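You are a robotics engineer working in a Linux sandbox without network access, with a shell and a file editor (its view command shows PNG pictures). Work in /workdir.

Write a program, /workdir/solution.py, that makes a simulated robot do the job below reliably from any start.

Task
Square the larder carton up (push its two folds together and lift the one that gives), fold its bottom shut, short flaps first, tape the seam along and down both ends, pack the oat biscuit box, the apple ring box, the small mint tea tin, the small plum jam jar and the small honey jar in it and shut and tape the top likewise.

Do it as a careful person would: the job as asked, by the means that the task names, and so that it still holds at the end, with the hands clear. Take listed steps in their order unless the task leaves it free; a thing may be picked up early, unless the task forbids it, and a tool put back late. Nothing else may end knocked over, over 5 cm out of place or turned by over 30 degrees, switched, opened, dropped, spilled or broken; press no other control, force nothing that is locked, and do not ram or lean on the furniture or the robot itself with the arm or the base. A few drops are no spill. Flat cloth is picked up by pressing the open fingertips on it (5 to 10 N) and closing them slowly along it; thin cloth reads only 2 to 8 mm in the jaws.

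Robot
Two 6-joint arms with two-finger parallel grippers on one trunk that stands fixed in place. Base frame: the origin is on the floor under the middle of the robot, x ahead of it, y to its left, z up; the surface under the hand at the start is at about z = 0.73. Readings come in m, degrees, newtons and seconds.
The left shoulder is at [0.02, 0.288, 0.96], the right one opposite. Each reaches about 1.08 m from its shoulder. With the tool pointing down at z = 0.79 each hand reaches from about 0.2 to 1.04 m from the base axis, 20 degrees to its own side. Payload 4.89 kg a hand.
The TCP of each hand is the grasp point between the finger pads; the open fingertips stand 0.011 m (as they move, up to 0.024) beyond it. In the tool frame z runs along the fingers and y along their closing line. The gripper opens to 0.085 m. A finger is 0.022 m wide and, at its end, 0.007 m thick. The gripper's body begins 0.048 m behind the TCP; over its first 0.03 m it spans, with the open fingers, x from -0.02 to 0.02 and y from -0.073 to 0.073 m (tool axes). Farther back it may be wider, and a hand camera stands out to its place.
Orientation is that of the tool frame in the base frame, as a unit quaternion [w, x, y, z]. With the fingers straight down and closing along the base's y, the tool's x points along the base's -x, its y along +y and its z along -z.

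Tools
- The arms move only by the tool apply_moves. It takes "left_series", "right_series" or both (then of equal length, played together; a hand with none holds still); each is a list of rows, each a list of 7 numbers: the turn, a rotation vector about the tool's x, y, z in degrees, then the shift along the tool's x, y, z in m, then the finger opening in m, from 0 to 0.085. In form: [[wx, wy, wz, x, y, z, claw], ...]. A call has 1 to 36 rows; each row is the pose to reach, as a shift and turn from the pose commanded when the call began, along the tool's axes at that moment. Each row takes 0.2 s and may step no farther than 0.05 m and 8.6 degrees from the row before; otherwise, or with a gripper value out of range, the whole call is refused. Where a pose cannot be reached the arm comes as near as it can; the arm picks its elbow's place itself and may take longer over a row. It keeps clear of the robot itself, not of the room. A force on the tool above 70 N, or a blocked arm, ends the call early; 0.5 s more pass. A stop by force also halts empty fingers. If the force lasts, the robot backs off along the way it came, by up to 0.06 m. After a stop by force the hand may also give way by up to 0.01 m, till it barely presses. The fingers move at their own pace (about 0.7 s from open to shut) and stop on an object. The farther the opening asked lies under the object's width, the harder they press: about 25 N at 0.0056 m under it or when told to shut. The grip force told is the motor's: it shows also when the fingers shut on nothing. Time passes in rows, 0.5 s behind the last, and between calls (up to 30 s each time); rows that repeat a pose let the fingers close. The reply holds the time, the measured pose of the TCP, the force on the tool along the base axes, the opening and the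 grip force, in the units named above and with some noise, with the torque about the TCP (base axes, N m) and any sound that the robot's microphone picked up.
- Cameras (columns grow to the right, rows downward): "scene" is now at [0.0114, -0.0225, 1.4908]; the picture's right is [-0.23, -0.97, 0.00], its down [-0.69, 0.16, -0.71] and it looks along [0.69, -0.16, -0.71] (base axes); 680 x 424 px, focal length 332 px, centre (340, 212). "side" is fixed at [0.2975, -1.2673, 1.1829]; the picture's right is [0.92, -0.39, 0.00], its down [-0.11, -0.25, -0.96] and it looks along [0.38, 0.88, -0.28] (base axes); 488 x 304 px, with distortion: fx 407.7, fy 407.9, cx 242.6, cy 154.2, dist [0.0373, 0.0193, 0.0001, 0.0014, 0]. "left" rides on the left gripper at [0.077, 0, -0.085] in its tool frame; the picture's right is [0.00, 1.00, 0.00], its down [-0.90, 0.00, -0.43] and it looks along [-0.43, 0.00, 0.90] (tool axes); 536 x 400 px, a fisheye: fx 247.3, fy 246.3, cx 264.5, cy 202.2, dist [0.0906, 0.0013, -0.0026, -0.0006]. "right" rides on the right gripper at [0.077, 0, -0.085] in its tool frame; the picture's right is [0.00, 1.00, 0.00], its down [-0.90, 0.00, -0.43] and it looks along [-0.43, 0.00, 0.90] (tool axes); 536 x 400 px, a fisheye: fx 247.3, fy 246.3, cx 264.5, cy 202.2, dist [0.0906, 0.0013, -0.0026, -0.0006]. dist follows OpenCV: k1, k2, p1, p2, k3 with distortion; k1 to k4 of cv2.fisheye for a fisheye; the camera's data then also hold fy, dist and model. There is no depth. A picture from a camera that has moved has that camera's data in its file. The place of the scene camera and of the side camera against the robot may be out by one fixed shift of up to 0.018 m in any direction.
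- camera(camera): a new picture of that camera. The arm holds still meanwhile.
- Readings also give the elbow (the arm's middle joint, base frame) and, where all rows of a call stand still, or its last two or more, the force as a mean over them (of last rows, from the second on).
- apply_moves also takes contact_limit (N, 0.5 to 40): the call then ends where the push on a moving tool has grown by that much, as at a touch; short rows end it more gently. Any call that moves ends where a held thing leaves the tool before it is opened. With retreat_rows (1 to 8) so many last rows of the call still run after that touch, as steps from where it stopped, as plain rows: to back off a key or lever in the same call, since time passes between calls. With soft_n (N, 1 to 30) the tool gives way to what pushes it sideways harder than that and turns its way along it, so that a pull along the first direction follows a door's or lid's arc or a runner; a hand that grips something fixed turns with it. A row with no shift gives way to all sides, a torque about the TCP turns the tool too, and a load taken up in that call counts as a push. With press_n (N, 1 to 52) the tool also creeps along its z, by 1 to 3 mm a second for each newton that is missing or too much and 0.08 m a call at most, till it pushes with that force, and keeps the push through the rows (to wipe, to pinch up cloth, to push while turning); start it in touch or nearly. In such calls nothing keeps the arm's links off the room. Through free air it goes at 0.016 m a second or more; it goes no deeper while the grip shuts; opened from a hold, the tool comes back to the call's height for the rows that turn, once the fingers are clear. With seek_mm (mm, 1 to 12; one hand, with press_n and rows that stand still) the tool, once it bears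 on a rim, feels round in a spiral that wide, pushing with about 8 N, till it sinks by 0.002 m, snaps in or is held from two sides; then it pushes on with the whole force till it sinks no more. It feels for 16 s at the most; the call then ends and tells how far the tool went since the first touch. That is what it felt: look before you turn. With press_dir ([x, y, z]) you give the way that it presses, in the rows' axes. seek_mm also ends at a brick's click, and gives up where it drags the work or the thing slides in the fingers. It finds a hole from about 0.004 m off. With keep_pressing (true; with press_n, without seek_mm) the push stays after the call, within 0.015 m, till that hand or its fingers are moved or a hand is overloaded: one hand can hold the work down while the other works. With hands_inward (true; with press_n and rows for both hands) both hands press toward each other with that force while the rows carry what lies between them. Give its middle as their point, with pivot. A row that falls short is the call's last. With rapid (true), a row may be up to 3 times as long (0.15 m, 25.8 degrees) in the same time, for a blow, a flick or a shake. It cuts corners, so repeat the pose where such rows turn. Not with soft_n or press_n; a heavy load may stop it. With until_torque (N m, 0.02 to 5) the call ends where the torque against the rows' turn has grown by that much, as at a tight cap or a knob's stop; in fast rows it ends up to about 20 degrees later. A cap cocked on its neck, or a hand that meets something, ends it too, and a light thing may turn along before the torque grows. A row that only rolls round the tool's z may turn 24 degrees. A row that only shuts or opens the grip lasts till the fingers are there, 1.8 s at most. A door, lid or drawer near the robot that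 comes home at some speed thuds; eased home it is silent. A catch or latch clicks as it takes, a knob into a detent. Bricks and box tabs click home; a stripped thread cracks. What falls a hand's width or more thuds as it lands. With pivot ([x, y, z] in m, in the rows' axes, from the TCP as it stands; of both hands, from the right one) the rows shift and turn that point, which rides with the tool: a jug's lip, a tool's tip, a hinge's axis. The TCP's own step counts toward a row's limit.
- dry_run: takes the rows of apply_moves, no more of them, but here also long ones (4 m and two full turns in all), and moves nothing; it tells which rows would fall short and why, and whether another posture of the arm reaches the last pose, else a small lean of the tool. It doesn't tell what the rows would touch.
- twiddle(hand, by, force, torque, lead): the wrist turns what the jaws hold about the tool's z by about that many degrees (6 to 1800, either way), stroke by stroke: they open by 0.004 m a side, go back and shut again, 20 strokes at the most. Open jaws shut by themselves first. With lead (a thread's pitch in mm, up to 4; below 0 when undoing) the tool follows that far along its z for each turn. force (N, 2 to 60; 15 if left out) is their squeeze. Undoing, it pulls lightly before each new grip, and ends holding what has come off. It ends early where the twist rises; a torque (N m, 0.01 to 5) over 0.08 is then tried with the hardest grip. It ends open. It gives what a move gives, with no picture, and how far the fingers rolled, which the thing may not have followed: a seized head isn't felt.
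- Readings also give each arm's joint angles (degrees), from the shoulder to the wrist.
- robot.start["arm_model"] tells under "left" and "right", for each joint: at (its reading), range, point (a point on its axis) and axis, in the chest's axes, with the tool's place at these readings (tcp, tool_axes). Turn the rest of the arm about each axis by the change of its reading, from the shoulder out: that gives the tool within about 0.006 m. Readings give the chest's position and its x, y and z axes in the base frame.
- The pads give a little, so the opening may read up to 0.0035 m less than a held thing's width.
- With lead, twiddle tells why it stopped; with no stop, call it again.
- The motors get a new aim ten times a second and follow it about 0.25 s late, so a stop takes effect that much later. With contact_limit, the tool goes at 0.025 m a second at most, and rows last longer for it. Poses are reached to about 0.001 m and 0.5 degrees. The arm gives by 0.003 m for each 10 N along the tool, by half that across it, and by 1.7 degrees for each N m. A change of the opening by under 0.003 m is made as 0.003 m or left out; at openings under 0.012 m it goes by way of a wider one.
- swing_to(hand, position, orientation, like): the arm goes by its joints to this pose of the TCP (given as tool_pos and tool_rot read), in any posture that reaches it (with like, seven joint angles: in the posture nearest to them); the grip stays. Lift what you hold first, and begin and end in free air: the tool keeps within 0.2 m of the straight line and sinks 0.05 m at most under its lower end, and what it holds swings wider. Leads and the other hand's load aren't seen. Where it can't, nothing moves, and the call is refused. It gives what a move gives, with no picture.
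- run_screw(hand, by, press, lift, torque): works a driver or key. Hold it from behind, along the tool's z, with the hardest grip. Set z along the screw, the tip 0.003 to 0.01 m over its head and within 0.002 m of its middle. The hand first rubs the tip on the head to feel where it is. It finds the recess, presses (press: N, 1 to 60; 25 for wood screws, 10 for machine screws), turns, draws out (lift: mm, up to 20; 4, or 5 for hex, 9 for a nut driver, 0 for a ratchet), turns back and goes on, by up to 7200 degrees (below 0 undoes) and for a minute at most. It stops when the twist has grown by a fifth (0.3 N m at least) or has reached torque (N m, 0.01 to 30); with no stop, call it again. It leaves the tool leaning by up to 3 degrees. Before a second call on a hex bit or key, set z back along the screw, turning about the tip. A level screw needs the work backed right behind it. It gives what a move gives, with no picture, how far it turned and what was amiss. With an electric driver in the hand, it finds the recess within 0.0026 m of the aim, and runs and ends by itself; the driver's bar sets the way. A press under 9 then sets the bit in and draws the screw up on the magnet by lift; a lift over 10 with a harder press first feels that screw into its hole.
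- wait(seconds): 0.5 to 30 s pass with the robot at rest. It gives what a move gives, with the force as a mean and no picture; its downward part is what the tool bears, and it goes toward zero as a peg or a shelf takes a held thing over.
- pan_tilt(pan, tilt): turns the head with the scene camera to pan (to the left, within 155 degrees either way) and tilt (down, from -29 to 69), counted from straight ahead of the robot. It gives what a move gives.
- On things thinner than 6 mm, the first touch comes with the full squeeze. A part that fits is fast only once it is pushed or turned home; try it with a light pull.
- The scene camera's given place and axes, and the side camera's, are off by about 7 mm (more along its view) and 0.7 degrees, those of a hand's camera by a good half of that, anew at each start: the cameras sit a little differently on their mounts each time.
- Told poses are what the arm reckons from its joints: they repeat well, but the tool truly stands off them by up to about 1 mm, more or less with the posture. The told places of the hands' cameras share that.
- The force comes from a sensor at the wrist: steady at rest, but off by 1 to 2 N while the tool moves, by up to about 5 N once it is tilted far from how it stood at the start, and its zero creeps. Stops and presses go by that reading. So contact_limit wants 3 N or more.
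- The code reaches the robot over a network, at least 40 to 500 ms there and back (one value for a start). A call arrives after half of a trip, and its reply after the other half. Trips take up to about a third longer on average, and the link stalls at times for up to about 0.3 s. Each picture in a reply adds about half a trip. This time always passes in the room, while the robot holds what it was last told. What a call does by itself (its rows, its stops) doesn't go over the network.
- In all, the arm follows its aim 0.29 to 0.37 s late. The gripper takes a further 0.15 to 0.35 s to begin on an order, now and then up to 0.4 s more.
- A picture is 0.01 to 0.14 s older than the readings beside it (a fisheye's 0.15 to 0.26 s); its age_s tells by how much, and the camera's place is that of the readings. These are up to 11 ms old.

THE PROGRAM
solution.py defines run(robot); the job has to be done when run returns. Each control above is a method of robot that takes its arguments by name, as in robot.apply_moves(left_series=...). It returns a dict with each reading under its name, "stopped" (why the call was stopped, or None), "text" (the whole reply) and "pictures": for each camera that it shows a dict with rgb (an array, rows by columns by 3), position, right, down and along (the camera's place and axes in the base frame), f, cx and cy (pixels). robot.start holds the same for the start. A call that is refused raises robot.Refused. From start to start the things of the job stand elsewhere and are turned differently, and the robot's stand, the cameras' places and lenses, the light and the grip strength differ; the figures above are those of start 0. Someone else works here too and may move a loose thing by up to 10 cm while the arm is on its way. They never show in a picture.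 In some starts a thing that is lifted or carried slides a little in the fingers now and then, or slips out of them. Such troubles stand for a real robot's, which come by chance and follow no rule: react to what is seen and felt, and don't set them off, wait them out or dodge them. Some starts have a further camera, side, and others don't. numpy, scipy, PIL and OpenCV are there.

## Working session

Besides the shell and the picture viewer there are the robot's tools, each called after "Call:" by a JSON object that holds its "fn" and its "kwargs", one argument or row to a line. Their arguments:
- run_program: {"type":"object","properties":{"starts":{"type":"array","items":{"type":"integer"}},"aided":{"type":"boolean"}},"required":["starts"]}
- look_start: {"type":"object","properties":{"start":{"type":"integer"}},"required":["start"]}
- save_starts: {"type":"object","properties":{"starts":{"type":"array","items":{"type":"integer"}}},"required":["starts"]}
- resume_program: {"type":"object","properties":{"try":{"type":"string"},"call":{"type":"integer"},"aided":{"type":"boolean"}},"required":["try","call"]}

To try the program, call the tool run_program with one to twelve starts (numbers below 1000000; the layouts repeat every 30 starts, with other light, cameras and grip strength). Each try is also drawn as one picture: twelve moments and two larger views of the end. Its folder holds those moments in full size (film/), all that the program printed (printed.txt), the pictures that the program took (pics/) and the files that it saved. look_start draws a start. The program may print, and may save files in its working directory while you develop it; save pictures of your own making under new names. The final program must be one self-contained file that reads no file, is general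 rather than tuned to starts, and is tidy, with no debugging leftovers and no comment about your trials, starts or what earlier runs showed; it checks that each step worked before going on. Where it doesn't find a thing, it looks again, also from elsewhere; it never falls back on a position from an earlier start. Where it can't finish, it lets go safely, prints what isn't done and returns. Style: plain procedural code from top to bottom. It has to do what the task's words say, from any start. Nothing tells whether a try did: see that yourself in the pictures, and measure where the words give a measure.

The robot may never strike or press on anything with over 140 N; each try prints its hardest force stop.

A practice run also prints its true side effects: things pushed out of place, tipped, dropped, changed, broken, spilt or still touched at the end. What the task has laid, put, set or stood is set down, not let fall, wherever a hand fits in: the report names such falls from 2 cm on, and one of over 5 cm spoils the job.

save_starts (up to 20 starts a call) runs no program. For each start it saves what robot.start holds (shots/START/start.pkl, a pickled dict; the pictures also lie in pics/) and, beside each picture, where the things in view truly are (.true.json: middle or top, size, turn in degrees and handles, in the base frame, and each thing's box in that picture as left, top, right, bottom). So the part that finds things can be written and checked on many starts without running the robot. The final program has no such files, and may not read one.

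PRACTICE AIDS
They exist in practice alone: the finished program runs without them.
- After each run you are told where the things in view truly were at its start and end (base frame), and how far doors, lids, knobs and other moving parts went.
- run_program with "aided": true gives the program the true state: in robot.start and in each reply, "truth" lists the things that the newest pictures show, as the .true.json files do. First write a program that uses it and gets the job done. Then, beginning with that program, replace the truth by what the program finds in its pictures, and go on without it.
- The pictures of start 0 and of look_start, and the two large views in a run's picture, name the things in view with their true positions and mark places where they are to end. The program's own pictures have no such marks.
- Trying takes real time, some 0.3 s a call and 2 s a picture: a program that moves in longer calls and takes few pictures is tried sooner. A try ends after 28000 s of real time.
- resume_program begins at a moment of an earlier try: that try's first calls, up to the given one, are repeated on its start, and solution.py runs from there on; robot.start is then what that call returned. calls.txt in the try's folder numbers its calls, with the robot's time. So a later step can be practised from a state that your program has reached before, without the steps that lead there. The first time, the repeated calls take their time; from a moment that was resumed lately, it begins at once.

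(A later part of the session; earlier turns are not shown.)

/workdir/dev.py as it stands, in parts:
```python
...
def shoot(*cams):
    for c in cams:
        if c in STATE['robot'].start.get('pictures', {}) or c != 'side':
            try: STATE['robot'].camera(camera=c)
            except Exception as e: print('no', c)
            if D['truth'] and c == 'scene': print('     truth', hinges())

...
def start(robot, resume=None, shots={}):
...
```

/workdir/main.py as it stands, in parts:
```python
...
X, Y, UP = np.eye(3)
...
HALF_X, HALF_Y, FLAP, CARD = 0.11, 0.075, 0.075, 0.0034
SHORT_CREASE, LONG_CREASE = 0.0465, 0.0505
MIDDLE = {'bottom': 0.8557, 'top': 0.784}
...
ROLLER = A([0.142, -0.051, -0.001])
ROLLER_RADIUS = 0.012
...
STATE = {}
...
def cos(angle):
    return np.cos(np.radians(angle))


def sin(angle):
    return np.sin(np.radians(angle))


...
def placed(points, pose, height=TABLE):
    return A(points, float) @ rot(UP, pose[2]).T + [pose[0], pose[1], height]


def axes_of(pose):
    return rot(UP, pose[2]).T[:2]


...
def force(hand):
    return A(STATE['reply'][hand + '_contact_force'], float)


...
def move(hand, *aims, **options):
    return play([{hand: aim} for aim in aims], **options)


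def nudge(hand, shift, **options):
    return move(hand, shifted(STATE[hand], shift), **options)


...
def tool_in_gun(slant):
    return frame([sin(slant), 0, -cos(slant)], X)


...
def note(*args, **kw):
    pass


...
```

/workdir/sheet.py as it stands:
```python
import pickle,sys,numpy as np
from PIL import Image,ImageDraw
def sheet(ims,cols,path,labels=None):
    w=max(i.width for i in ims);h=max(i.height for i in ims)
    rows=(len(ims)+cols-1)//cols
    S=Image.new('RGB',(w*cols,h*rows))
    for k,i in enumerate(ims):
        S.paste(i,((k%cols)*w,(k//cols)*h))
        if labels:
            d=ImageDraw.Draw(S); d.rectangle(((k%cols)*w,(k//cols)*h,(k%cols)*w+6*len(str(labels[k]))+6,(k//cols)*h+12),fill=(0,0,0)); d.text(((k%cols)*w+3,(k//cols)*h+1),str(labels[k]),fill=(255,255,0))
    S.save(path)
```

```bash
cd /workdir && cat src/e_tape.py src/f_pack.py src/g_run.py
```

```text
# ---------------------------------------------------------------- taping

def tool_in_gun(slant):
    return frame([sin(slant), 0, -cos(slant)], X)


def find_gun():
    guess = STATE['gun']
    for swivel in (20, -80, 150, 35):
        view = look('right', placed([0, 0, 0.05], guess), 0.27, swivel)
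        pose, score = search(view, GUN, guess, 0.12, 40, 0.006)
        note('gun', pose, score, view=view, body=GUN)
        if score > 0.6 and np.linalg.norm(pose[:2] - guess[:2]) < 0.05:
            STATE['gun'] = pose
            return pose
        guess = pose if score > 0.6 else guess
    raise Failed('the tape gun is not to be seen')


def gun_lift(pose, slant, grip):
    """Aims that tip the gun up on its nose, drawing it nearer as far as the reach needs, and lift it."""
    start = placed(grip, pose, TABLE + GUN_MIDDLE)
    home = level(BASE['right'] - start)

    def way(pull):
        aims = []
        for angle in np.linspace(0, 65, 25):
            gun = rot(UP, pose[2]) @ rot(Y, angle)
            height = TABLE - (gun @ (GUN_NOSE - grip))[2]
            aims.append((A([*start[:2], height]) + home * pull * angle / 65, gun @ tool_in_gun(slant), 0.0))
        hanging = rot(UP, pose[2]) @ rot(Y, 90) @ tool_in_gun(slant)
        spot = BASE['right'] - 0.52 * home
        return aims + [shifted(aims[-1], 0.03 * UP + 0.01 * home), (A([*spot[:2], TABLE + 0.31]), hanging, 0.0)]
    return way(first_in_reach('right', np.arange(0, 0.25, 0.02), way))


def swivel_to(axes):
    """Turn the right hand about the upright to about these axes, the way round that its wrist allows."""
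    position, now, opening = STATE['right']
    ahead = np.degrees(np.arctan2(axes[1, 1], axes[0, 1]) - np.arctan2(now[1, 1], now[0, 1])) % 360

    def way(angle):
        return [(position, rot(UP, part) @ now, opening) for part in np.linspace(0, angle, 30)]
    move('right', *way(first_in_reach('right', sorted((ahead, ahead - 360), key=abs), way)))


def take_gun():
    pose = find_gun()
    for twist in (0, 4, -4, 8, -8):
        try:
            way = gun_lift(pose + [0, 0, twist], GUN_SLANT, GUN_GRIP)
            break
        except Failed:
            continue
    else:
        raise Failed('the tape gun is out of reach')
    grasp = placed(GUN_GRIP, pose, TABLE + GUN_MIDDLE), way[0][1], 0.05
    travel('right', shifted(grasp, -0.07 * grasp[1][:, 2] + 0.02 * UP), 0.95)
    move('right', shifted(grasp, -0.04 * grasp[1][:, 2]), grasp, step=0.01, hold=2)
    width = set_jaws('right', 0)
    note('gun grip', width, force('right'))
    if not 0.015 < width < 0.027:
        raise Failed('the gun\'s handle is not in the jaws')
    STATE['gun'] = pose + [0, 0, twist]
    STATE['laden'], STATE['gun bias'] = ['right'], 0
    STATE['gun bias'] = np.append(*gun_in_hand()) - np.append(GUN_SLANT, GUN_GRIP)
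    move('right', *way, step=0.02, hold=2)


def gun_in_hand():
    """The slant of the tool against the gun and the gripped point, from the picture of the roll."""
    view = snap('right')
    position, axes, _ = read_aim('right')

    def roll(v):
        gun = axes @ tool_in_gun(v[0]).T
        return {layer: [position + (parts[0] - GUN_MIDDLE * UP - v[1:]) @ gun.T - TABLE * UP] for layer, parts in GUN.items()}
    fit = np.append(GUN_SLANT, GUN_GRIP)
    for gap in (16, 6, 2):
        fit = polish(lambda v: agreement(view, roll(v), np.zeros(3), gap), fit, gap * A([0.2, 4e-4, 2e-4, 4e-4]))
    score = agreement(view, roll(fit), np.zeros(3))
    fit -= STATE['gun bias']
    note('in hand', fit[0], fit[1:] * 1000, score, view=view, pose=np.zeros(3), body=roll(fit + STATE['gun bias']))
    if score < 0.4:
        raise Failed('the tape gun is not in the hand')
    return fit[0], fit[1:]


def return_gun():
    way = gun_lift(STATE['gun'], *gun_in_hand())[::-1]
    move('right', (way[0][0], *STATE['right'][1:]), step=0.03)
    swivel_to(way[0][1])
    move('right', *way, step=0.02, hold=1)
    note('gun down', force('right'))
    STATE['laden'] = []
    set_jaws('right', 0.05)
    nudge('right', -0.06 * STATE['right'][1][:, 2] + 0.02 * UP, step=0.02)


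def hold_flaps(pose, end):
    """Press both long flaps shut with the left hand's open fingers, near its end of the seam."""
    ex = axes_of(pose)[0]

    def holder(lean, up):
        point = placed([-0.07, 0, LONG_CREASE + CARD + up], pose, MIDDLE[end])
        return tip_at(point, frame(sin(lean) * ex - cos(lean) * UP, -UP), 0.056, (0.011, 0))

    lean = first_in_reach('left', range(40, 60, 3), lambda a: [holder(a, 0.08), holder(a, 0)])
    travel('left', holder(lean, 0.08), hold=1)
    unloaded = force('left')
    move('left', holder(lean, 0), step=0.01)
    move('left', holder(lean, -0.012), step=0.003, hold=2)
    expect_push('left', unloaded, 10, 35, 'long flaps held')


def hold_beside_seam(pose, end):
    """Move the left hand off the seam, onto the carton's far edge, leaning out of the gun's way."""
    def holder(bearing, up):
        point = placed([-0.055, 0.062, LONG_CREASE + CARD + up], pose, MIDDLE[end])
        toward = rot(UP, pose[2] - bearing) @ X
        axes = frame(sin(48) * toward - cos(48) * UP, np.cross(UP, toward))
        return tip_at(point, axes, 0, (0, -0.007 * np.sign(axes[2, 1])))

    bearing = first_in_reach('left', range(50, 15, -4), lambda a: [holder(a, 0.02), holder(a, 0)])
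    nudge('left', 0.02 * UP, step=0.005)
    move('left', holder(bearing, 0.02), step=0.02, hold=2)
    unloaded = force('left')
    move('left', holder(bearing, -0.009), step=0.004, hold=2)
    expect_push('left', unloaded, 12, 40, 'carton held')


def tape_seam(pose, end):
    """Roll one strip up the far end wall, along the seam and down the near end wall, and cut it."""
    ex, ey = axes_of(pose)
    wall = HALF_X + CARD + ROLLER_RADIUS

    def roller(x, z, lean):
        nose = -cos(lean) * UP + sin(lean) * ex
        gun = np.column_stack([nose, np.cross(-ey, nose), -ey])
        return placed([x, 0, LONG_CREASE + CARD + z], pose, MIDDLE[end]) + gun @ (grip - ROLLER), gun @ tool_in_gun(slant), 0.0

    slant, grip = GUN_SLANT, GUN_GRIP
    swivel_to(roller(0, 0, 0)[1])
    slant, grip = gun_in_hand()
    move('right', roller(wall + 0.02, 0.0, 0), roller(wall + 0.012, -0.06, 0), step=0.03, hold=2)
    unloaded = force('right')
    move('right', roller(wall - 0.02, -0.06, 0), step=0.003, hold=3)
    note('first wall', force('right') - unloaded, force('left'))
    rise = [roller(wall - 0.02 + 0.005 * (cos(angle) - 1), -0.012 + 0.017 * sin(angle), 0) for angle in (0, 30, 60, 90)]
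    move('right', *rise, roller(0.085, 0.005, 10), step=0.004, hold=2)
    note('top', force('right') - unloaded, force('left'))
    move('right', roller(0.025, 0.004, 10), step=0.004, hold=2)
    note('top', force('right') - unloaded, force('left'))
    hold_beside_seam(pose, end)
    checkpoint('half', pose=pose, slant=slant, grip=grip, unloaded=unloaded)
    move('right', roller(-0.06, 0.002, 25), roller(-0.105, -0.001, 42), step=0.004, hold=2)
    note('top end', force('right') - unloaded, force('left'))
    corner = [roller(-HALF_X - CARD - 0.001 * sin(angle), -0.002 - 0.01 * angle / 90, 45) for angle in (0, 45, 90)]
    move('right', *corner, step=0.002, hold=2)
    note('corner', force('right') - unloaded, force('left'))
    move('right', roller(-wall + 0.012, -0.06, 45), step=0.004, hold=2)
    note('last wall', force('right') - unloaded, force('left'))
    for lean in (38, 31, 24):
        move('right', roller(-wall + 0.012, -0.06, lean), turn=2, hold=2)
        note('cut', lean, force('right') - unloaded, force('left'))
    move('right', roller(-wall - 0.03, -0.06, 30), step=0.005, hold=2)
    note('off', force('right') - unloaded)
    move('right', roller(-wall - 0.035, 0.06, 15), step=0.015, hold=1)
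    note('up', force('right') - unloaded)
    nudge('right', -0.15 * ey, step=0.03)
    nudge('left', 0.03 * UP, step=0.01)


def tape(end):
    pose = find_carton(partial(standing_carton, end, 0, 82, 82), 46, 46)[0]
    park('right')
    hold_flaps(pose, end)
    take_gun()
    tape_seam(pose, end)
    park('left')
    return_gun()


# ---------------------------------------------------------------- packing

def blocks_around(goods, name):
    """The carton and the other goods as (middle, yaw, half sizes)."""
    carton = STATE['carton']
    blocks = [(placed([0, 0, 0.09], carton), carton[2], A([HALF_X + 0.012, HALF_Y + 0.012, 0.09]))]
    for other, (pose, stand, _) in goods.items():
        if other != name:
            half = A(GOODS[other][:3]) / 2 * ([0.9, 0.9, 1] if GOODS[other][3] else 1)
            blocks.append((placed([0, 0, stand + half[2]], pose), pose[2], half))
    return blocks


def room(aim, blocks):
    """The least gap between the hand's outermost points and these blocks."""
    half = aim[2] / 2
    points = np.vstack([box([-0.011, 0.011], [-half - 0.011, half + 0.011], [0.015]), box([-0.012, 0.012], [-half - 0.031, half + 0.031], [-0.028]),
                        box([-0.018, 0.018], [-0.07, 0.07], [-0.08]), box([-0.058, 0.06, 0.1], [-0.018, 0.018], [-0.088, -0.115])])
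    points = aim[0] + points @ aim[1].T
    return min(np.linalg.norm(np.maximum(np.abs((points - middle) @ rot(UP, yaw)) - sizes, 0), axis=1).min() for middle, yaw, sizes in blocks)


def grasp_of(name, pose, stand, yaw, lean):
    width, height = GOODS[name][1:3]
    axes = frame(-UP, rot(UP, yaw) @ X) @ rot(Y, -lean)
    position, _, _ = tip_at(placed([0, 0, stand + height - 0.018], pose), axes, width)
    return position, axes, width + 0.02


def choose_grasp(hand, name, pose, stand, leans, blocks):
    """The (yaw, lean) with room for the hand and the least lean, or None."""
    length, width, _, is_round = GOODS[name][:4]
    options = []
    for yaw in pose[2] + np.arange(0, 360, 15 if is_round else 90 if length == width else 180):
        for lean in leans:
            aim = grasp_of(name, pose, stand, yaw, lean)
            if reaches(hand, aim, shifted(aim, 0.08 * UP)) and room(aim, blocks) > 0.004:
                options.append((min(room(aim, blocks), 0.015) - 3e-4 * abs(lean) - 1e-5 * abs(joints_for(hand, *aim[:2])[5]), yaw, lean))
    return max(options)[1:] if options else None


def packing_leans(name):
    """Leans about the jaws' closing line that keep the hand's body inside the end flaps."""
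    return (12, 18, 24) if GOODS[name][4] else (-8, -13, -18)


def look_at_goods(names):
    """Poses of the goods still to pack; the first one named must be among them."""
    for swivel in (35, -80, 150):
        view = look('right', placed([0, 0, 0.06], STATE['goods']), 0.26, swivel)
        goods = find_goods(view, names, STATE['goods'], 0.22)
        note('goods', {n: (np.round(g[0], 4).tolist(), g[1], round(float(g[2]), 2)) for n, g in goods.items()})
        if names[0] in goods:
            return goods
    raise Failed(f'the {names[0]} is not to be seen')


def pick(hand, name, goods, leans):
    """Grip one of the goods after a last close look. Gives its foot's place in the tool's axes and the lean."""
    blocks = blocks_around(goods, name)
    pose, stand, _ = goods[name]
    choice = choose_grasp(hand, name, pose, stand, leans, blocks)
    yaw, lean = choice
    travel(hand, (*shifted(grasp_of(name, pose, stand, yaw, lean), 0.08 * UP)[:2], OPEN), hold=2)
    view = snap(hand)
    seen, score = search(view, top_of(name, stand), pose, 0.012, 0 if GOODS[name][3] else 5, 0.002)
    note('close look', name, seen, seen - pose, score, view=view, body=top_of(name, stand))
    if score < 0.5:
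        raise Failed(f'the {name} is no longer where it was')
    if hand == 'right':
        yaw, pose = yaw + (0 if GOODS[name][3] else seen[2] - pose[2]), seen
    grasp = grasp_of(name, pose, stand, yaw, lean)
    move(hand, shifted(grasp, 0.035 * UP), step=0.02)
    if move(hand, grasp, step=0.005, touch=8):
        raise Failed(f'the fingers met something on the way to the {name}')
    width = set_jaws(hand, GOODS[name][1] - 0.008)
    note('grip', width, STATE['reply'][hand + '_grip_force'])
    if abs(width - GOODS[name][1]) > 0.0065:
        raise Failed(f'the {name} is not in the jaws')
    STATE['laden'] = [hand]
    nudge(hand, 0.08 * UP, step=0.015)
    return grasp[1].T @ (placed([0, 0, stand], pose) - grasp[0]), lean


def let_go(hand, name):
    STATE['laden'] = []
    set_jaws(hand, GOODS[name][1] + 0.006)


def put_in_carton(name, foot, lean):
    """Lower it with the hand tipped toward the middle, so that the knuckles clear the long flaps."""
    pose = STATE['carton']
    ex, ey = axes_of(pose)
    width, height, _, x, side = GOODS[name][1:]
    axes = rot(ex, 13 * side) @ frame(-UP, ex if x <= 0 else -ex) @ rot(Y, -lean)
    y = side * (0.022 + (height - 0.018) * sin(13))
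    aim = placed([x, y, width / 2 * sin(13)], pose, FLOOR) - axes @ foot, axes, STATE['right'][2]
    travel('right', shifted(aim, 0.19 * UP), hold=1)
    if move('right', shifted(aim, 0.012 * UP), step=0.006, touch=6):
        raise Failed(f'the {name} met something on the way into the carton')
    nudge('right', side * 0.003 * ey)
    touched = nudge('right', -0.022 * UP, step=0.002, touch=4)
    note('set', name, touched, STATE['right'][0] - aim[0], force('right'))
    if not touched:
        raise Failed(f'the floor was not felt under the {name}')
    let_go('right', name)
    nudge('right', 0.025 * UP, step=0.005)
    move('right', shifted(STATE['right'], 0.02 * UP - side * 0.003 * ey), shifted(STATE['right'], 0.15 * UP - side * 0.003 * ey), step=0.02)


def bring_nearer(name, goods):
    """Set one of the goods down on bare table where the right hand can take it for packing."""
    table = table_map(next(scene_views()))
    blocks = blocks_around(goods, name)
    pose, stand, _ = goods[name]
    spots = table['grid'][::2, ::2].reshape(-1, 3)
    spots = spots[(distance_to(~table['bare'], spots) > 0.055) & (np.linalg.norm(spots - BASE['right'], axis=1) < 0.95)]
    spots = spots[np.argsort(np.linalg.norm(spots[:, :2] - pose[:2], axis=1))]
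    leans = (0, 8, -8, 16, -16, 24, -24, 32, -32)
    for hand in ('left', 'right'):
        choice = choose_grasp(hand, name, pose, stand, leans, blocks)
        for spot, turn in ((spot, turn) for spot in spots[:150] for turn in (0, 45, -45, 90, -90)) if choice else ():
            there = np.append(spot[:2], pose[2] + turn)
            aim = grasp_of(name, there, 0, choice[0] + turn, choice[1])
            if reaches(hand, aim, shifted(aim, 0.1 * UP)) and room(aim, blocks) > 0.015 and all(
                    choose_grasp('right', name, there + [0.01, 0.01, error], 0, packing_leans(name), blocks) for error in (-5, 5)):
                pick(hand, name, goods, leans)
                travel(hand, (aim[0] + 0.02 * UP, aim[1], STATE[hand][2]), 1.0)
                if not nudge(hand, -0.035 * UP, step=0.002, touch=4):
                    raise Failed(f'the table was not felt under the {name}')
                let_go(hand, name)
                nudge(hand, 0.08 * UP, step=0.015)
                park('left')
                return there
    raise Failed(f'the {name} is out of reach')


def pack(names):
    name = names[0]
    find_carton(partial(standing_carton, 'top'))
    goods = look_at_goods(names)
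    if not choose_grasp('right', name, *goods[name][:2], packing_leans(name), blocks_around(goods, name)):
        spot = bring_nearer(name, goods)
        goods.update(find_goods(look('right', placed([0, 0, 0.06], spot), 0.24), [name], spot, 0.03))
    put_in_carton(name, *pick('right', name, goods, packing_leans(name)))


# ---------------------------------------------------------------- the job

def survey():
    calibrate()
    STATE['gun'] = find_on_table('tape gun', GUN, 0, 180)
    table = table_map(snap('scene'))
    STATE['work'] = choose_work_place(table, STATE['carton'])
    red = table['grid'][table['red']]
    STATE['goods'] = red[np.linalg.norm(red - np.median(red, 0), axis=1) < 0.25].mean(0) * [1, 1, 0]
    note('survey', STATE['gun'], STATE['work'], STATE['goods'])


STEPS = [
    ('survey', survey),
    ('square', lambda: square_up(43)),
    ('stand', lambda: stand_up('bottom')),
    ('fold bottom', lambda: fold_flaps('bottom')),
    ('tape bottom', lambda: tape('bottom')),
    ('tip over', tip_over),
    ('stand upright', lambda: stand_up('top')),
    *[('pack ' + name, lambda i=i: pack(list(GOODS)[i:])) for i, name in enumerate(GOODS)],
    ('fold top', lambda: fold_flaps('top')),
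    ('tape top', lambda: tape('top')),
    ('park', lambda: park('left', 'right')),
]


def begin(robot):
    STATE.update({'robot': robot, 'reply': robot.start, 'laden': [], 'heard': '', 'scene shift': np.zeros(3),
                  'mount': {camera: np.zeros(6) for camera in ('scene', 'left', 'right')}})
    for hand in BASE:
        STATE[hand] = (None, None, OPEN)
        STATE[hand] = read_aim(hand)


def note(*args, **kw):
    pass


def checkpoint(*args, **kw):
    pass
```

```bash
cd /workdir && cat dev.py ov.py build.sh solution.py; cat walls.py; ls runs
```

```text
import sys, os, pickle, time, traceback, glob, re
sys.path.insert(0, '/workdir')
import numpy as np, cv2
from PIL import Image
import main as M
from main import STATE, A
np.set_printoptions(suppress=True, precision=4, linewidth=200)
D = {'n': 0, 'truth': {}, 'shots': {}, 'sounds': [], 'k': 0}

class Proxy:
    def __init__(self, robot):
        self.robot, self.start, self.Refused = robot, robot.start, robot.Refused
    def __getattr__(self, name):
        def call(**kw):
            r = getattr(self.robot, name)(**kw)
            if name != 'dry_run': D['n'] += 1
            D['t'] = r.get('time_s', D.get('t'))
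            m = re.search(r'heard[^:]*: ?([^\n]*)', r.get('text', ''))
            if m: D['sounds'].append(m.group(1)[:60])
            if r.get('stopped') and 'as much as' not in r['stopped']: print(f"  #{D['n']} STOP", r['stopped'][:200])
            if name == 'camera' and r.get('truth'):
                t = r['truth']; D['truth'] = {x['name']: x for x in (t['things'] if isinstance(t, dict) else t)}
            return r
        return call

def fmt(v):
    if isinstance(v, (float, np.floating)): return f'{v:.4g}' if abs(v) < 1 else f'{v:.1f}'
    if isinstance(v, np.ndarray): return '[' + ' '.join(fmt(float(np.round(x, 4))) for x in v.ravel()) + ']'
    if isinstance(v, (list, tuple)): return '(' + ' '.join(map(fmt, v)) + ')'
    if isinstance(v, dict): return '{' + ', '.join(f'{k[:5]}:{fmt(x)}' for k, x in v.items()) + '}'
    return str(v)

def hinges():
    T = D['truth']
    return ' '.join(f"{''.join(w[0] for w in n.split()[2:])}={t['now']:.0f}" for n, t in sorted(T.items()) if 'now' in t) + ' ' + \
        ' '.join(f"{t['centre']} {t['yaw']} {t['tilt']}" for n, t in T.items() if n == 'larder carton')

def overlay(view, body, pose):
    im = view['rgb'].copy()
    for parts in body.values():
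        c, r = M.pixels(view, sum(M.outline(view, [M.placed(p, pose) for p in parts], 0.5, 100)) / 2)
        for a, b in zip(c, r): cv2.circle(im, (int(round(a)), int(round(b))), 0, (255, 0, 255), -1)
    return im

def shoot(*cams):
    for c in cams:
        if c in STATE['robot'].start.get('pictures', {}) or c != 'side':
            try: STATE['robot'].camera(camera=c)
            except Exception as e: print('no', c)
            if D['truth'] and c == 'scene': print('     truth', hinges())

def note(tag, *vals, view=None, body=None, pose=None, image=None):
    snd = (' heard: ' + ' | '.join(D['sounds'])) if D['sounds'] else ''
    D['sounds'] = []
    print(f"  #{D['n']} {D.get('t', 0):.0f}s {tag}:", *map(fmt, vals), snd, flush=True)
    if view is not None:
        if pose is None: pose = next(v for v in vals if isinstance(v, np.ndarray))
        image = overlay(view, body, pose)
        if D['truth'] and tag in ('carton',): print('     truth', hinges())
        for name in ['tape gun'] * (tag == 'gun') + [v for v in vals if isinstance(v, str)]:
            for n, t in D['truth'].items():
                if name in n and 'goal' not in n: print('     truth', n, t.get('centre'), t.get('yaw'))
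    if image is not None:
        Image.fromarray(image).save(f"o_{D['n']:03d}_{tag.replace(' ', '_')}.png")
    shoot(*D['shots'].get(tag, ()))

def checkpoint(tag, **kw):
    pickle.dump(({k: v for k, v in STATE.items() if k not in ('robot', 'reply')}, D['n'], D['k'], kw), open(f"state_{D['n']}.pkl", 'wb'))
    print(f"== {tag} (call {D['n']}, {D.get('t', 0):.0f}s, cpu {time.process_time():.0f})", flush=True)

develop = M.develop
M.develop = lambda p: dict(develop(p), rgb=p['rgb'])
M.note, M.checkpoint = note, checkpoint

def start(robot, resume=None, shots={}):
    M.begin(Proxy(robot)) if not resume else None
    D['shots'] = shots
    if resume:
        run, n = resume
        state, D['n'], D['k'], kw = pickle.load(open(glob.glob(f'/workdir/runs/{run}*/state_{n}.pkl')[0], 'rb'))
        STATE.update({'heard': '', **state}, robot=Proxy(robot), reply=robot.start)
        return kw

def steps(until=None):
    while D['k'] < len(M.STEPS):
        name, step = M.STEPS[D['k']]
        checkpoint(name)
        if name == until: return
        if not attempt(step): return
        D['k'] += 1
    checkpoint('end')

def attempt(step):
    try:
        step()
        return True
    except Exception:
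        print(f"FAILED at #{D['n']}", traceback.format_exc()[-900:])
        shoot('scene', 'side', 'left', 'right')

def where(tag, *hands):
    for h in hands or ('left', 'right'):
        p, R, _ = M.read_aim(h); r = STATE['reply']
        print(f"  #{D['n']} {tag} {h} p={fmt(p)} err={fmt((p - STATE[h][0]) * 1000)} rot={fmt(M.turn_between(STATE[h][1], R))} F={fmt(M.force(h))} w={r[h + '_width']} q={np.round(r[h + '_joint angles']).astype(int)}")

def trace(*cams):
    play = M.play
    def traced(way, **kw):
        out = play(way, **kw)
        where('', *way[0]); shoot(*cams)
        return out
    M.play = traced

def dry(hand, *aims):
    p, R, _ = STATE[hand]
    rows = [[*M.turn_between(R, a[1]).tolist(), *(R.T @ (a[0] - p)).tolist(), float(a[2])] for a in aims]
    r = STATE['robot'].dry_run(**{hand + '_series': rows})
    return r.get('text', r) if isinstance(r, dict) else r
import sys,glob,os
from sheet import *
# usage: ov.py run cols scale items ; item = o_074 (overlay) or picture index pattern or -N (last N pictures)
run=sorted(glob.glob(f'/workdir/runs/{sys.argv[1]}*'))[-1]
cols=int(sys.argv[2]); sc=float(sys.argv[3]); fs=[]
allp=sorted(glob.glob(f'{run}/pics/*.png'),key=lambda f:int(os.path.basename(f).split('_')[0]))
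for p in sys.argv[4:]:
    if p.startswith('o_'): fs+=sorted(glob.glob(f'{run}/{p}*.png'))
    elif p.startswith('-'): fs+=allp[int(p):]
    else: fs+=sorted(glob.glob(f'{run}/pics/{p}*.png'))
if not fs: print(' '.join(os.path.basename(f)[:-4] for f in allp+sorted(glob.glob(f'{run}/o_*.png')))); sys.exit()
ims=[Image.open(f).convert('RGB') for f in fs]
ims=[i.crop((150,30,600,330)).resize((600,400),Image.LANCZOS) if 'scene' in f and not os.environ.get('FULL') else i for i,f in zip(ims,fs)]
ims=[i.resize((int(i.width*sc),int(i.height*sc)),Image.LANCZOS) for i in ims]
sheet(ims,cols,'/tmp/v.png',[os.path.basename(f)[:-4] for f in fs])
#!/bin/sh
cat /workdir/src/*.py > /workdir/main.py
import sys
sys.path.insert(0, '/workdir')
import dev
from dev import note, shoot, checkpoint
from main import *

def run(robot):
    dev.start(robot, ('037', 94)); end = 'bottom'
    pose = find_carton(partial(standing_carton, end, 0, 82, 82), 46, 46)[0]
    park('right'); hold_flaps(pose, end); take_gun()
    ex, ey = axes_of(pose)
    wall = HALF_X + CARD + ROLLER_RADIUS
    slant, grip = GUN_SLANT, GUN_GRIP
    def roller(x, z, lean):
        nose = -cos(lean) * UP + sin(lean) * ex
        gun = np.column_stack([nose, np.cross(-ey, nose), -ey])
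        return placed([x, 0, LONG_CREASE + CARD + z], pose, MIDDLE[end]) + gun @ (grip - ROLLER), gun @ tool_in_gun(slant), 0.0
    def rep(tag, *cams):
        L = np.column_stack([ex, ey, UP])
        note(tag, (force('right') - unloaded) @ L, force('left') @ L); shoot(*cams)
    swivel_to(roller(0, 0, 0)[1])
    slant, grip = gun_in_hand()
    lean = -25
    move('right', roller(wall + 0.02, 0.02, lean), roller(wall + 0.012, -0.06, lean), step=0.03, hold=2)
    unloaded = force('right')
    checkpoint('ready', pose=pose, slant=slant, grip=grip, unloaded=unloaded)
    for d in (0.003, 0.006, 0.009, 0.012, 0.015, 0.018):
        STATE['heard'] = ''
        move('right', roller(wall + 0.008, -0.06, lean), roller(wall - d, -0.06, lean), step=0.004, hold=3); rep(f'press {d}')
        move('right', roller(wall - d, -0.025, lean), step=0.004, hold=2); rep('up')
        print(repr(STATE['heard']))
        if 'rip' in STATE['heard']: break
        move('right', roller(wall + 0.008, -0.025, lean), step=0.006)
from cam import *
from main import rot, UP
def wall(run, name, pose, side, top, res=0.0004):
    c=pic(run,name); ex,ey=rot(UP,pose[2]).T[:2]
    o=A([pose[0],pose[1],top])+side*0.1134*ex
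    return plane_view(c,o,side*ey,UP,(-0.08,0.08),(-0.11,0.015),res,0.01)
003_start11
004_start11
005_start6
006_start6
007_start6
008_start6
009_start6
010_start6
011_start11
012_start41
013_start41
014_start41
015_start41
016_start6
017_start6
018_start6
019_start6
020_start6
021_start6
022_start6
023_start6
024_start6
025_start6
026_start6
027_start6
028_start6
029_start19
029_start26
029_start28
029_start3
029_start7
029_start9
030_start6
031_start0
032_start0
033_start0
034_start0
035_start0
036_start0
037_start0
038_start0
039_start0
040_start0
041_start0
```

```bash
cd /workdir && cat runs/041_start0/printed.txt | tail -32; cat > solution.py <<'EOF'
import sys
sys.path.insert(0, '/workdir')
import dev
from dev import note, shoot, checkpoint
from main import *

def run(robot):
    kw = dev.start(robot, ('041', 111)); end = 'bottom'
    pose, slant, grip, unloaded = kw['pose'], kw['slant'], kw['grip'], kw['unloaded']
    ex, ey = axes_of(pose)
    wall = HALF_X + CARD + ROLLER_RADIUS
    def roller(x, z, lean):
        nose = -cos(lean) * UP + sin(lean) * ex
        gun = np.column_stack([nose, np.cross(-ey, nose), -ey])
        return placed([x, 0, LONG_CREASE + CARD + z], pose, MIDDLE[end]) + gun @ (grip - ROLLER), gun @ tool_in_gun(slant), 0.0
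    def rep(tag, *cams):
        L = np.column_stack([ex, ey, UP])
        note(tag, (force('right') - unloaded) @ L, force('left') @ L); shoot(*cams)
    rep('start', 'scene', 'right', 'left')
    nudge('left', -0.007 * UP + 0.003 * ex, step=0.002, hold=3); rep('holder', 'left')
    lean = -25
    for d in (0.012, 0.016, 0.020, 0.024, 0.028):
        STATE['heard'] = ''
        move('right', roller(wall + 0.008, -0.06, lean), roller(wall - d, -0.06, lean), step=0.004, hold=3); rep(f'press {d}')
        move('right', roller(wall - d, -0.02, lean), step=0.004, hold=2); rep('up', 'scene', 'right')
        if 'rip' in STATE['heard']: break
        move('right', roller(wall + 0.008, -0.02, lean), step=0.006)
EOF
```

```text
  #96 278s carton: [0.7296 -0.2345 -46.0 43.2 47.3] 0.9426 
  #100 297s long flaps held: 14.1 [0.6 -1.9 13.8] 
  #102 304s gun: [0.7562 -0.7298 11.1] 0.7939 
  #105 313s gun grip: 0.0221 [-0.7 -0.4 1.0] 
  #106 313s in hand: 40.6 [-53.9 -19.7 6.6] 0.635 
  #110 330s in hand: 43.5 [-51.9 -15.9 -5.2] 0.7748 
== ready (call 111, 336s, cpu 4)
  #112 338s press 0.003: [1.4 0.0258 -0.1] [1.1 -1.6 13.7] 
  #113 341s up: [1.4 0.3086 -0.3] [0.8742 -1.4 13.7] 
''
  #115 346s press 0.006: [4.0 -0.2105 -0.5] [0.7996 -1.2 13.6] 
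  #116 350s up: [3.4 -0.0794 -0.9] [0.7302 -1.3 13.7] 
''
  #118 355s press 0.009: [5.9 0.1779 0.7] [0.5888 -1.3 13.9] 
  #119 358s up: [4.1 -0.2079 -1.1] [-0.1156 -1.4 13.7] 
''
  #121 364s press 0.012: [7.1 0.2705 0.4] [0.0207 -1.1 13.7] 
  #122 367s up: [6.8 -0.3002 -1.4] [-1.5 -0.9462 14.0] 
''
  #124 373s press 0.015: [8.4 0.083 0.8] [-1.6 -0.666 14.0] 
  #125 376s up: [7.0 -0.5084 -1.2] [-2.5 -0.6815 13.9] 
''
  #127 382s press 0.018: [8.7 0.2295 0.1] [-2.0 -1.1 13.8] 
  #128 385s up: [6.5 0.1188 -1.1] [-2.6 -0.8255 13.7] 
''
```

Call:
{"fn": "resume_program", "kwargs": {
  "try": "041_start0",
  "call": 111,
  "aided": true
}}

```text
start 0: the program ran to its end; ended at 390 s after 30 calls; force stops 0; side effects: lp carton back bottom is still touched; lp carton front bottom is still touched; lp gun is still touched; picture: runs/042_start0/film.png
truly, at the start (base frame, m): larder carton middle [0.722, -0.264, 0.732], turned -80.0 degrees; oat biscuit box middle [0.826, 0.016, 0.761], turned -95.0 degrees; larder carton inside top [0.678, -0.272, 0.808], turned -80.0 degrees; apple ring box middle [0.918, 0.03, 0.765], turned -95.0 degrees; small mint tea tin middle [0.835, 0.12, 0.774], turned -95.0 degrees; small plum jam jar middle [0.744, 0.114, 0.771], turned -95.0 degrees; small honey jar middle [0.736, 0.018, 0.771], turned -95.0 degrees; larder carton back bottom flap middle [0.661, -0.427, 0.741], turned to 0.0 degrees (shut 90.0, open 0.0); larder carton back wall middle [0.748, -0.411, 0.741], turned to 178.0 degrees (shut 90.0, open 0.0); larder carton right bottom flap middle [0.671, -0.461, 0.734], turned to -0.0 degrees (shut 90.0, open 0.0); larder carton front bottom flap middle [0.635, -0.279, 0.732], turned to 0.0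 degrees (shut 90.0, open 0.0); larder carton left bottom flap middle [0.632, -0.244, 0.738], turned to 0.0 degrees (shut 90.0, open 0.0); larder carton right wall middle [0.755, -0.446, 0.734], turned to 2.0 degrees (shut 90.0, open 0.0); larder carton left wall middle [0.716, -0.229, 0.738], turned to 2.0 degrees (shut 90.0, open 0.0); larder carton back top flap middle [0.836, -0.396, 0.741], turned to 0.0 degrees (shut 90.0, open 0.0); larder carton right top flap middle [0.838, -0.431, 0.734], turned to -0.0 degrees (shut 90.0, open 0.0)
truly, at the end (base frame, m): larder carton middle [0.8, -0.169, 0.856], turned 133.0 degrees; oat biscuit box middle [0.826, 0.016, 0.761], turned -95.0 degrees; larder carton inside top [0.744, -0.221, 0.901], turned 133.0 degrees; apple ring box middle [0.918, 0.03, 0.765], turned -95.0 degrees; small mint tea tin middle [0.835, 0.12, 0.774], turned -95.0 degrees; small plum jam jar middle [0.744, 0.114, 0.771], turned -95.0 degrees; small honey jar middle [0.736, 0.018, 0.771], turned -95.0 degrees; larder carton right bottom flap middle [0.693, -0.168, 0.903], turned to 90.0 degrees (shut 90.0, open 0.0); larder carton back bottom flap middle [0.715, -0.247, 0.907], turned to 90.3 degrees (shut 90.0, open 0.0); blue tape gun middle [0.895, -0.406, 0.992], turned 139.0 degrees; larder carton right wall middle [0.667, -0.14, 0.856], turned to 89.6 degrees (shut 90.0, open 0.0); larder carton front bottom flap middle [0.772, -0.195, 0.907], turned to 90.3 degrees (shut 90.0, open 0.0); larder carton back wall middle [0.687, -0.273, 0.856], turned to 90.4 degrees (shut 90.0, open 0.0); larder carton left bottom flap middle [0.794, -0.275, 0.903], turned to 90.0 degrees (shut 90.0, open 0.0); larder carton right top flap middle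 [0.667, -0.14, 0.771], turned to -0.0 degrees (shut 90.0, open 0.0); larder carton back top flap middle [0.687, -0.274, 0.768], turned to -0.6 degrees (shut 90.0, open 0.0)
truly, parts that move: larder carton back bottom flap turns from 90 (shut) to 0 (open) degrees: 0 at the start, 0 to 90.3 on the way, 90.3 at the end; larder carton back wall turns from 90 (shut) to 0 (open) degrees: 178 at the start, 90.2 to 178 on the way, 90.4 at the end; larder carton right bottom flap turns from 90 (shut) to 0 (open) degrees: -0 at the start, -0 to 90 on the way, 90 at the end; larder carton front bottom flap turns from 90 (shut) to 0 (open) degrees: 0 at the start, 0 to 90.3 on the way, 90.3 at the end; larder carton left bottom flap turns from 90 (shut) to 0 (open) degrees: 0 at the start, 0 to 90 on the way, 90 at the end; larder carton right wall turns from 90 (shut) to 0 (open) degrees: 2 at the start, 2 to 89.8 on the way, 89.6 at the end; larder carton left wall turns from 90 (shut) to 0 (open) degrees: 2 at the start, 2 to 89.8 on the way, 89.7 at the end; larder carton back top flap turns from 90 (shut) to 0 (open) degrees: 0 at the start, -0.6 to 1.5 on the way, -0.6 at the end
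  #111 0s start: [0 0 0] [0.9436 -1.3 13.8] 
     truth bbf=90 btf=-0 bw=90 fbf=90 lbf=90 rbf=90 rtf=-0 rw=90 [0.799, -0.169, 0.856] 133.0 90
  #115 340s holder: [0.4294 -0.275 0] [-8.0 -0.4994 25.1] 
  #117 343s press 0.012: [7.6 0.0675 0.3] [-8.8 -0.7257 25.8] 
  #118 346s up: [6.4 -0.308 -1.0] [-8.8 -0.5149 25.6] 
     truth bbf=90 btf=-1 bw=90 fbf=90 lbf=90 rbf=90 rtf=-0 rw=90 [0.8, -0.169, 0.856] 133.0 90
  #122 353s press 0.016: [9.0 0.3067 0.2] [-8.5 -0.862 25.9] 
  #123 356s up: [6.8 -0.1588 -0.9] [-8.8 -0.6563 25.8] 
     truth bbf=90 btf=-1 bw=90 fbf=90 lbf=90 rbf=90 rtf=-0 rw=90 [0.8, -0.169, 0.856] 133.0 90
  #127 363s press 0.02: [8.9 0.5869 0] [-8.6 -1.0 26.0] 
  #128 366s up: [6.7 -0.8684 -1.0] [-8.3 -0.9288 26.0] 
     truth bbf=90 btf=-1 bw=90 fbf=90 lbf=90 rbf=90 rtf=-0 rw=90 [0.8, -0.169, 0.856] 133.0 90
  #132 373s press 0.024: [9.0 0.3067 0.7] [-8.3 -0.7874 26.1] 
  #133 376s up: [6.9 -0.0868 -1.3] [-8.2 -0.9982 26.0] 
     truth bbf=90 btf=-1 bw=90 fbf=90 lbf=90 rbf=90 rtf=-0 rw=90 [0.8, -0.169, 0.856] 133.0 90
  #137 384s press 0.028: [9.1 0.8029 0.3] [-8.2 -0.9982 26.1] 
  #138 387s up: [6.4 -0.4494 -1.0] [-8.3 -0.9288 25.9] 
     truth bbf=90 btf=-1 bw=90 fbf=90 lbf=90 rbf=90 rtf=-0 rw=90 [0.8, -0.169, 0.856] 133.0 90
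```

```bash
cd /workdir && python3 ov.py 042 3 1 && python3 ov.py 042 3 0.9 001 002 003 -2 && grep -n "" runs/042_start0/calls.txt | tail -5 | cut -c1-300
```

```text
151_scene 152_right 153_left 155_left 158_scene 159_right 163_scene 164_right 168_scene 169_right 173_scene 174_right 178_scene 179_right
137:137 383.9 s apply_moves
138:138 387.1 s apply_moves
139:139 387.3 s camera
140:140 387.4 s camera
141:141 389.5 s apply_moves
```

View /tmp/v.png

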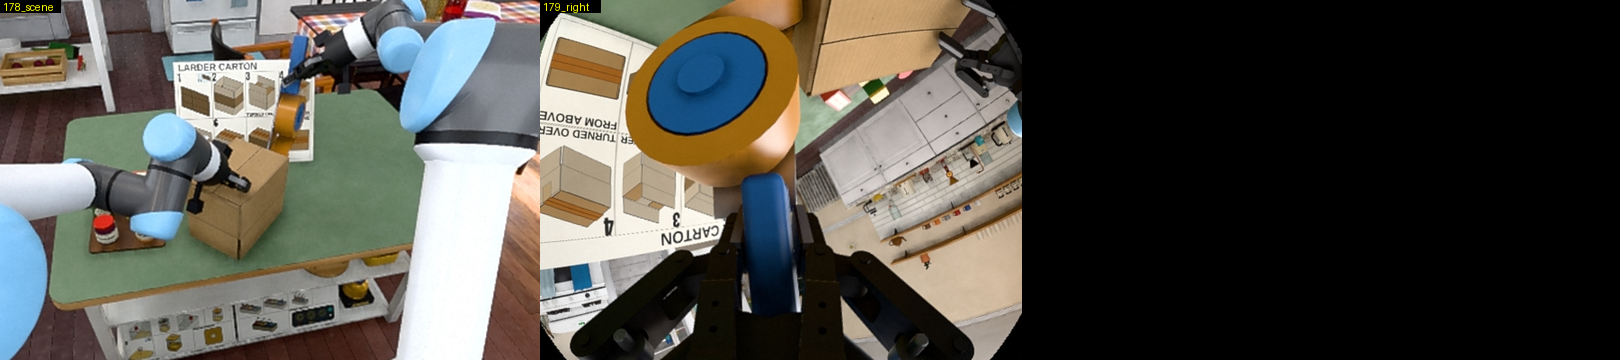

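```bash
cd /workdir && python3 ov.py 042 3 1 152 159 179
```

```text
(no output)
```

View /tmp/v.png

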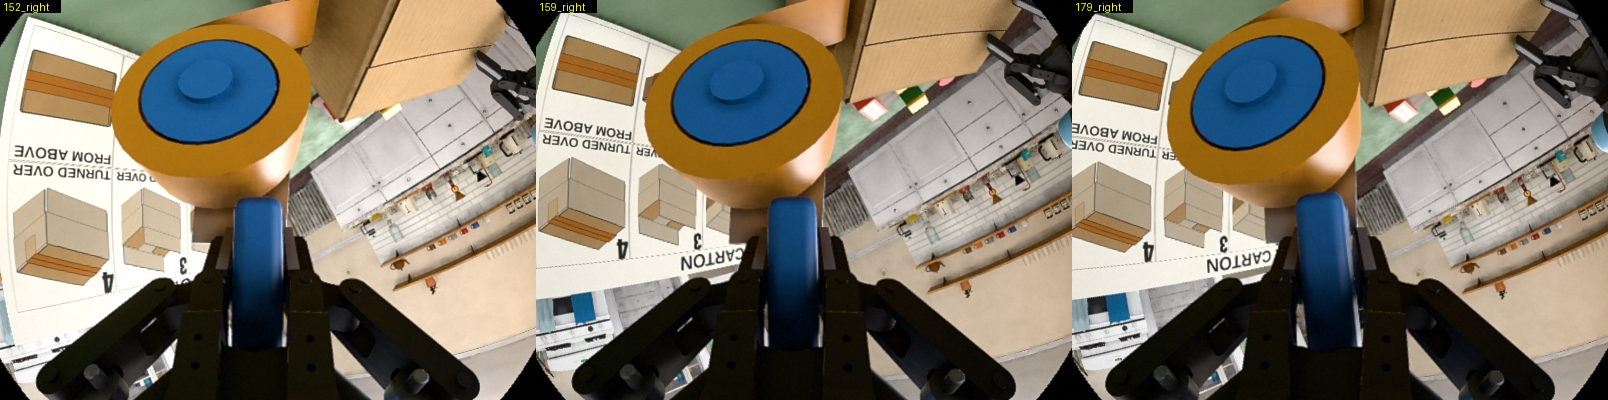

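```bash
cd /workdir && grep -v "^ *$" runs/027_start6/printed.txt | cut -c1-260 | tail -22; echo; tail -22 runs/037_start0/printed.txt | cut -c1-200; sed -n '/def run/,$p' exp_tape1.py | tail -40
```

```text
[ 20.  43.  75. 134.  53. 116.]
[hold] l F=[-0.1, -0.1, 9.0] e=[-0.2, -0.2, 4.6] r F=[-0.3, 1.0, 0.5] e=[-0.2, 0.0, 0.1]
<> bbf=83 bw=90 fbf=83 ftf=2 lbf=89 ltf=-0 lw=90 rbf=89 rw=90 ([0.627, -0.189, 0.856], -90.0, 90)
[hold] l F=[-0.2, 0.0, 15.2] e=[0.5, -0.5, 7.5] r F=[-0.3, 0.9, 0.5] e=[-0.4, 0.1, 0.2]
<> bbf=90 bw=90 fbf=90 ftf=1 lbf=90 ltf=-0 lw=90 rbf=90 rw=90 ([0.627, -0.189, 0.856], -90.0, 90)
[grip] t=256.8 r p=[0.7218, -0.5522, 0.7569] err=[-0.2, -0.2, -0.1] F=[1.0, 0.9, -1.7] T=[-0.18, 0.08, -0.06] w=0.0221 g=42.3 q=[-30, 47, 117, 201, 71, 157]
gun in hand: theta 41.0 grip [-53.1 -17.5  -1.5] dy -17.0
[near] l F=[0.4, -0.3, 15.4] e=[0.8, -0.5, 7.5] r F=[-0.1, 1.0, -6.7] e=[0.3, -0.3, 0.3]
gun in hand: theta 42.0 grip [-52.3 -17.8  -0.9] dy -18.2
[press] l F=[-0.2, 3.0, 15.3] e=[0.8, 0.5, 7.3] r F=[1.4, -9.0, -6.0] e=[0.4, -4.1, 0.6]
[up] l F=[-0.4, 5.6, 15.9] e=[0.9, 1.7, 7.4] r F=[0.6, -7.8, -8.2] e=[-0.3, -3.6, -0.8] heard: rip, rip
<> bbf=90 bw=90 fbf=90 ftf=1 lbf=90 ltf=-0 lw=90 rbf=90 ([0.627, -0.187, 0.857], -90.0, 90)
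[edge] l F=[0.5, 2.3, 15.3] e=[1.0, 0.4, 7.6] r F=[0.6, -0.2, -6.1] e=[0.0, -0.2, 0.1] heard: rip
[top] l F=[0.9, 1.9, 15.3] e=[0.9, 0.4, 7.6] r F=[-0.2, -0.3, 1.8] e=[-0.6, -0.1, 4.3]
<> bbf=90 bw=90 fbf=90 ftf=1 lbf=90 ltf=-0 lw=90 rbf=90 ([0.627, -0.188, 0.856], -90.0, 90)
[top] l F=[0.9, 2.2, 14.9] e=[0.9, 0.4, 7.6] r F=[0.6, -0.9, 3.3] e=[-0.5, -0.5, 5.3] heard: rip, rip, rip
<> bbf=90 bw=90 fbf=90 ftf=1 lbf=90 ltf=-0 lw=90 rbf=90 ([0.627, -0.188, 0.856], -90.0, 90)

  #120 360s carton held: 14.1 [-1.0 1.3 13.0] 
     truth bbf=90 bw=90 fbf=90 ftf=1 lbf=90 rbf=90 rtf=-0 rw=90 [0.787, -0.179, 0.856] 135.0 90
== half (call 121, 360s, cpu 6)
FAILED at #121 Traceback (most recent call last):
  File "/workdir/dev.py", line 95, in attempt
    step()
    ~~~~^^
  File "/workdir/main.py", line 1100, in <lambda>
    ('tape bottom', lambda: tape('bottom')),
                            ~~~~^^^^^^^^^^
  File "/workdir/main.py", line 931, in tape
    tape_seam(pose, end)
    ~~~~~~~~~^^^^^^^^^^^
  File "/workdir/main.py", line 907, in tape_seam
    checkpoint('half', pose=pose, slant=slant, grip=grip, unloaded=unloaded)
    ~~~~~~~~~~^^^^^^^^^^^^^^^^^^^^^^^^^^^^^^^^^^^^^^^^^^^^^^^^^^^^^^^^^^^^^^
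  File "solution.py", line 9, in stop
    dev.checkpoint(tag, **kw); raise SystemError
                               ^^^^^^^^^^^^^^^^^
SystemError

     truth bbf=90 bw=90 fbf=90 ftf=1 lbf=90 rbf=90 rtf=-0 rw=90 [0.787, -0.179, 0.856] 135.0 90
def run(robot):
    init(robot)
    C = rot(UP, -89.5); ex, ey = C[:, 0], C[:, 1]
    M = A([0.704, -0.188, 0.91]); W = lambda x, y, z: M + C @ A([x, y, z])
    w = 0.05; R = frame(cs(50)[0] * ex - cs(50)[1] * UP, UP)
    hold = lambda z: W(-0.07, 0, z) + 0.011 * R[:, 0] - tipz(w) * R[:, 2]
    go('left', S['left'][0] + 0.05 * UP)
    print(ik('left', hold(0), R).round())
    jmove('left', hold(0.09), R, w); go('left', hold(0.0), step=0.01, hold=2); rep('hold'); hinges()
    go('left', hold(-0.01), step=0.003, hold=2); rep('hold'); hinges(); shot('left')
    g = A([0.775, -0.535, 0.759]); G = rot(UP, 0)
    grip = A([-0.053, -0.017, -0.002]); Rg = gun_tool(42)
    p = g + G @ grip
    go('right', A([0.62, -0.55, 1.1]))
    jmove('right', p + [0, 0, 0.15], G @ Rg)
    go('right', p + [0, 0, 0.06], w=0.045)
    go('right', p, step=0.01, hold=2)
    go('right', w=0.0, hold=5); report('grip', 'right')
    def tilted(a):
        G2 = G @ rot([0, 1, 0], a)
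        z = 0.73 - (G2 @ (A([0.153, -0.051, -0.029]) - grip))[2]
        return A([p[0], p[1], z]), G2 @ Rg, 0
    play([{'right': tilted(b)} for b in np.linspace(0, 65, 25)[1:]], hold=2)
    go('right', S['right'][0] + [0, 0, 0.1], step=0.015, hold=2); gun_in_hand()
    def at(x, z, lean):
        G2 = gun_frame(-ex, lean)
        return W(x, 0, z) + G2 @ (grip - ROLLER), G2 @ Rg, 0
    jmove('right', *at(0.2, 0.0, 0))
    go('right', *at(0.14, -0.055, 0), hold=3); rep('near'); gun_in_hand(); shot('side')
    go('right', *at(0.105, -0.055, 0), step=0.003, hold=3); rep('press'); shot('side'); shot('right')
    go('right', *at(0.105, -0.012, 0), step=0.004, hold=2); rep('up'); hinges(); shot('side'); shot('right')
    play([{'right': at(0.105 + 0.005 * cs(a)[1], -0.012 + 0.018 * cs(a)[1], 0)} for a in (30, 60, 90)], step=0.003, hold=2); rep('edge')
    go('right', *at(0.09, 0.005, 10), step=0.004, hold=2); rep('top'); hinges()
    go('right', *at(0.03, 0.004, 10), step=0.004, hold=2); rep('top'); hinges(); shot('side'); shot('right'); shot('left')
```

```bash
cd /workdir && cat > solution.py <<'EOF'
import sys
sys.path.insert(0, '/workdir')
import dev
from dev import note, shoot, checkpoint
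from main import *

def run(robot):
    kw = dev.start(robot, ('041', 111)); end = 'bottom'
    pose, slant, grip, unloaded = kw['pose'], kw['slant'], kw['grip'], kw['unloaded']
    ex, ey = axes_of(pose)
    wall = HALF_X + CARD + ROLLER_RADIUS
    def roller(x, z, lean):
        nose = -cos(lean) * UP + sin(lean) * ex
        gun = np.column_stack([nose, np.cross(-ey, nose), -ey])
        return placed([x, 0, LONG_CREASE + CARD + z], pose, MIDDLE[end]) + gun @ (grip - ROLLER), gun @ tool_in_gun(slant), 0.0
    def rep(tag, *cams):
        L = np.column_stack([ex, ey, UP]); r = STATE['reply']
        note(tag, (force('right') - unloaded) @ L, force('left') @ L, r['right_width'], r['right_grip_force']); shoot(*cams)
    nudge('left', -0.007 * UP + 0.003 * ex, step=0.002, hold=3); rep('holder')
    for lean, z, d in ((-25, -0.04, 0.012), (-55, -0.06, 0.003), (-55, -0.06, 0.005), (-55, -0.06, 0.007), (-55, -0.06, 0.009), (-55, -0.06, 0.012), (-55, -0.06, 0.015)):
        STATE['heard'] = ''
        move('right', roller(wall + 0.012, z, lean), step=0.01, hold=3)
        unloaded = force('right')
        move('right', roller(wall - d, z, lean), step=0.004, hold=3); rep(f'press {lean} {d}')
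        move('right', roller(wall - d, z + 0.03, lean), step=0.004, hold=2); rep('up')
        if 'rip' in STATE['heard']: break
        move('right', roller(wall + 0.012, z + 0.03, lean), step=0.006)
    shoot('scene', 'right')
EOF
```

```text
(no output)
```

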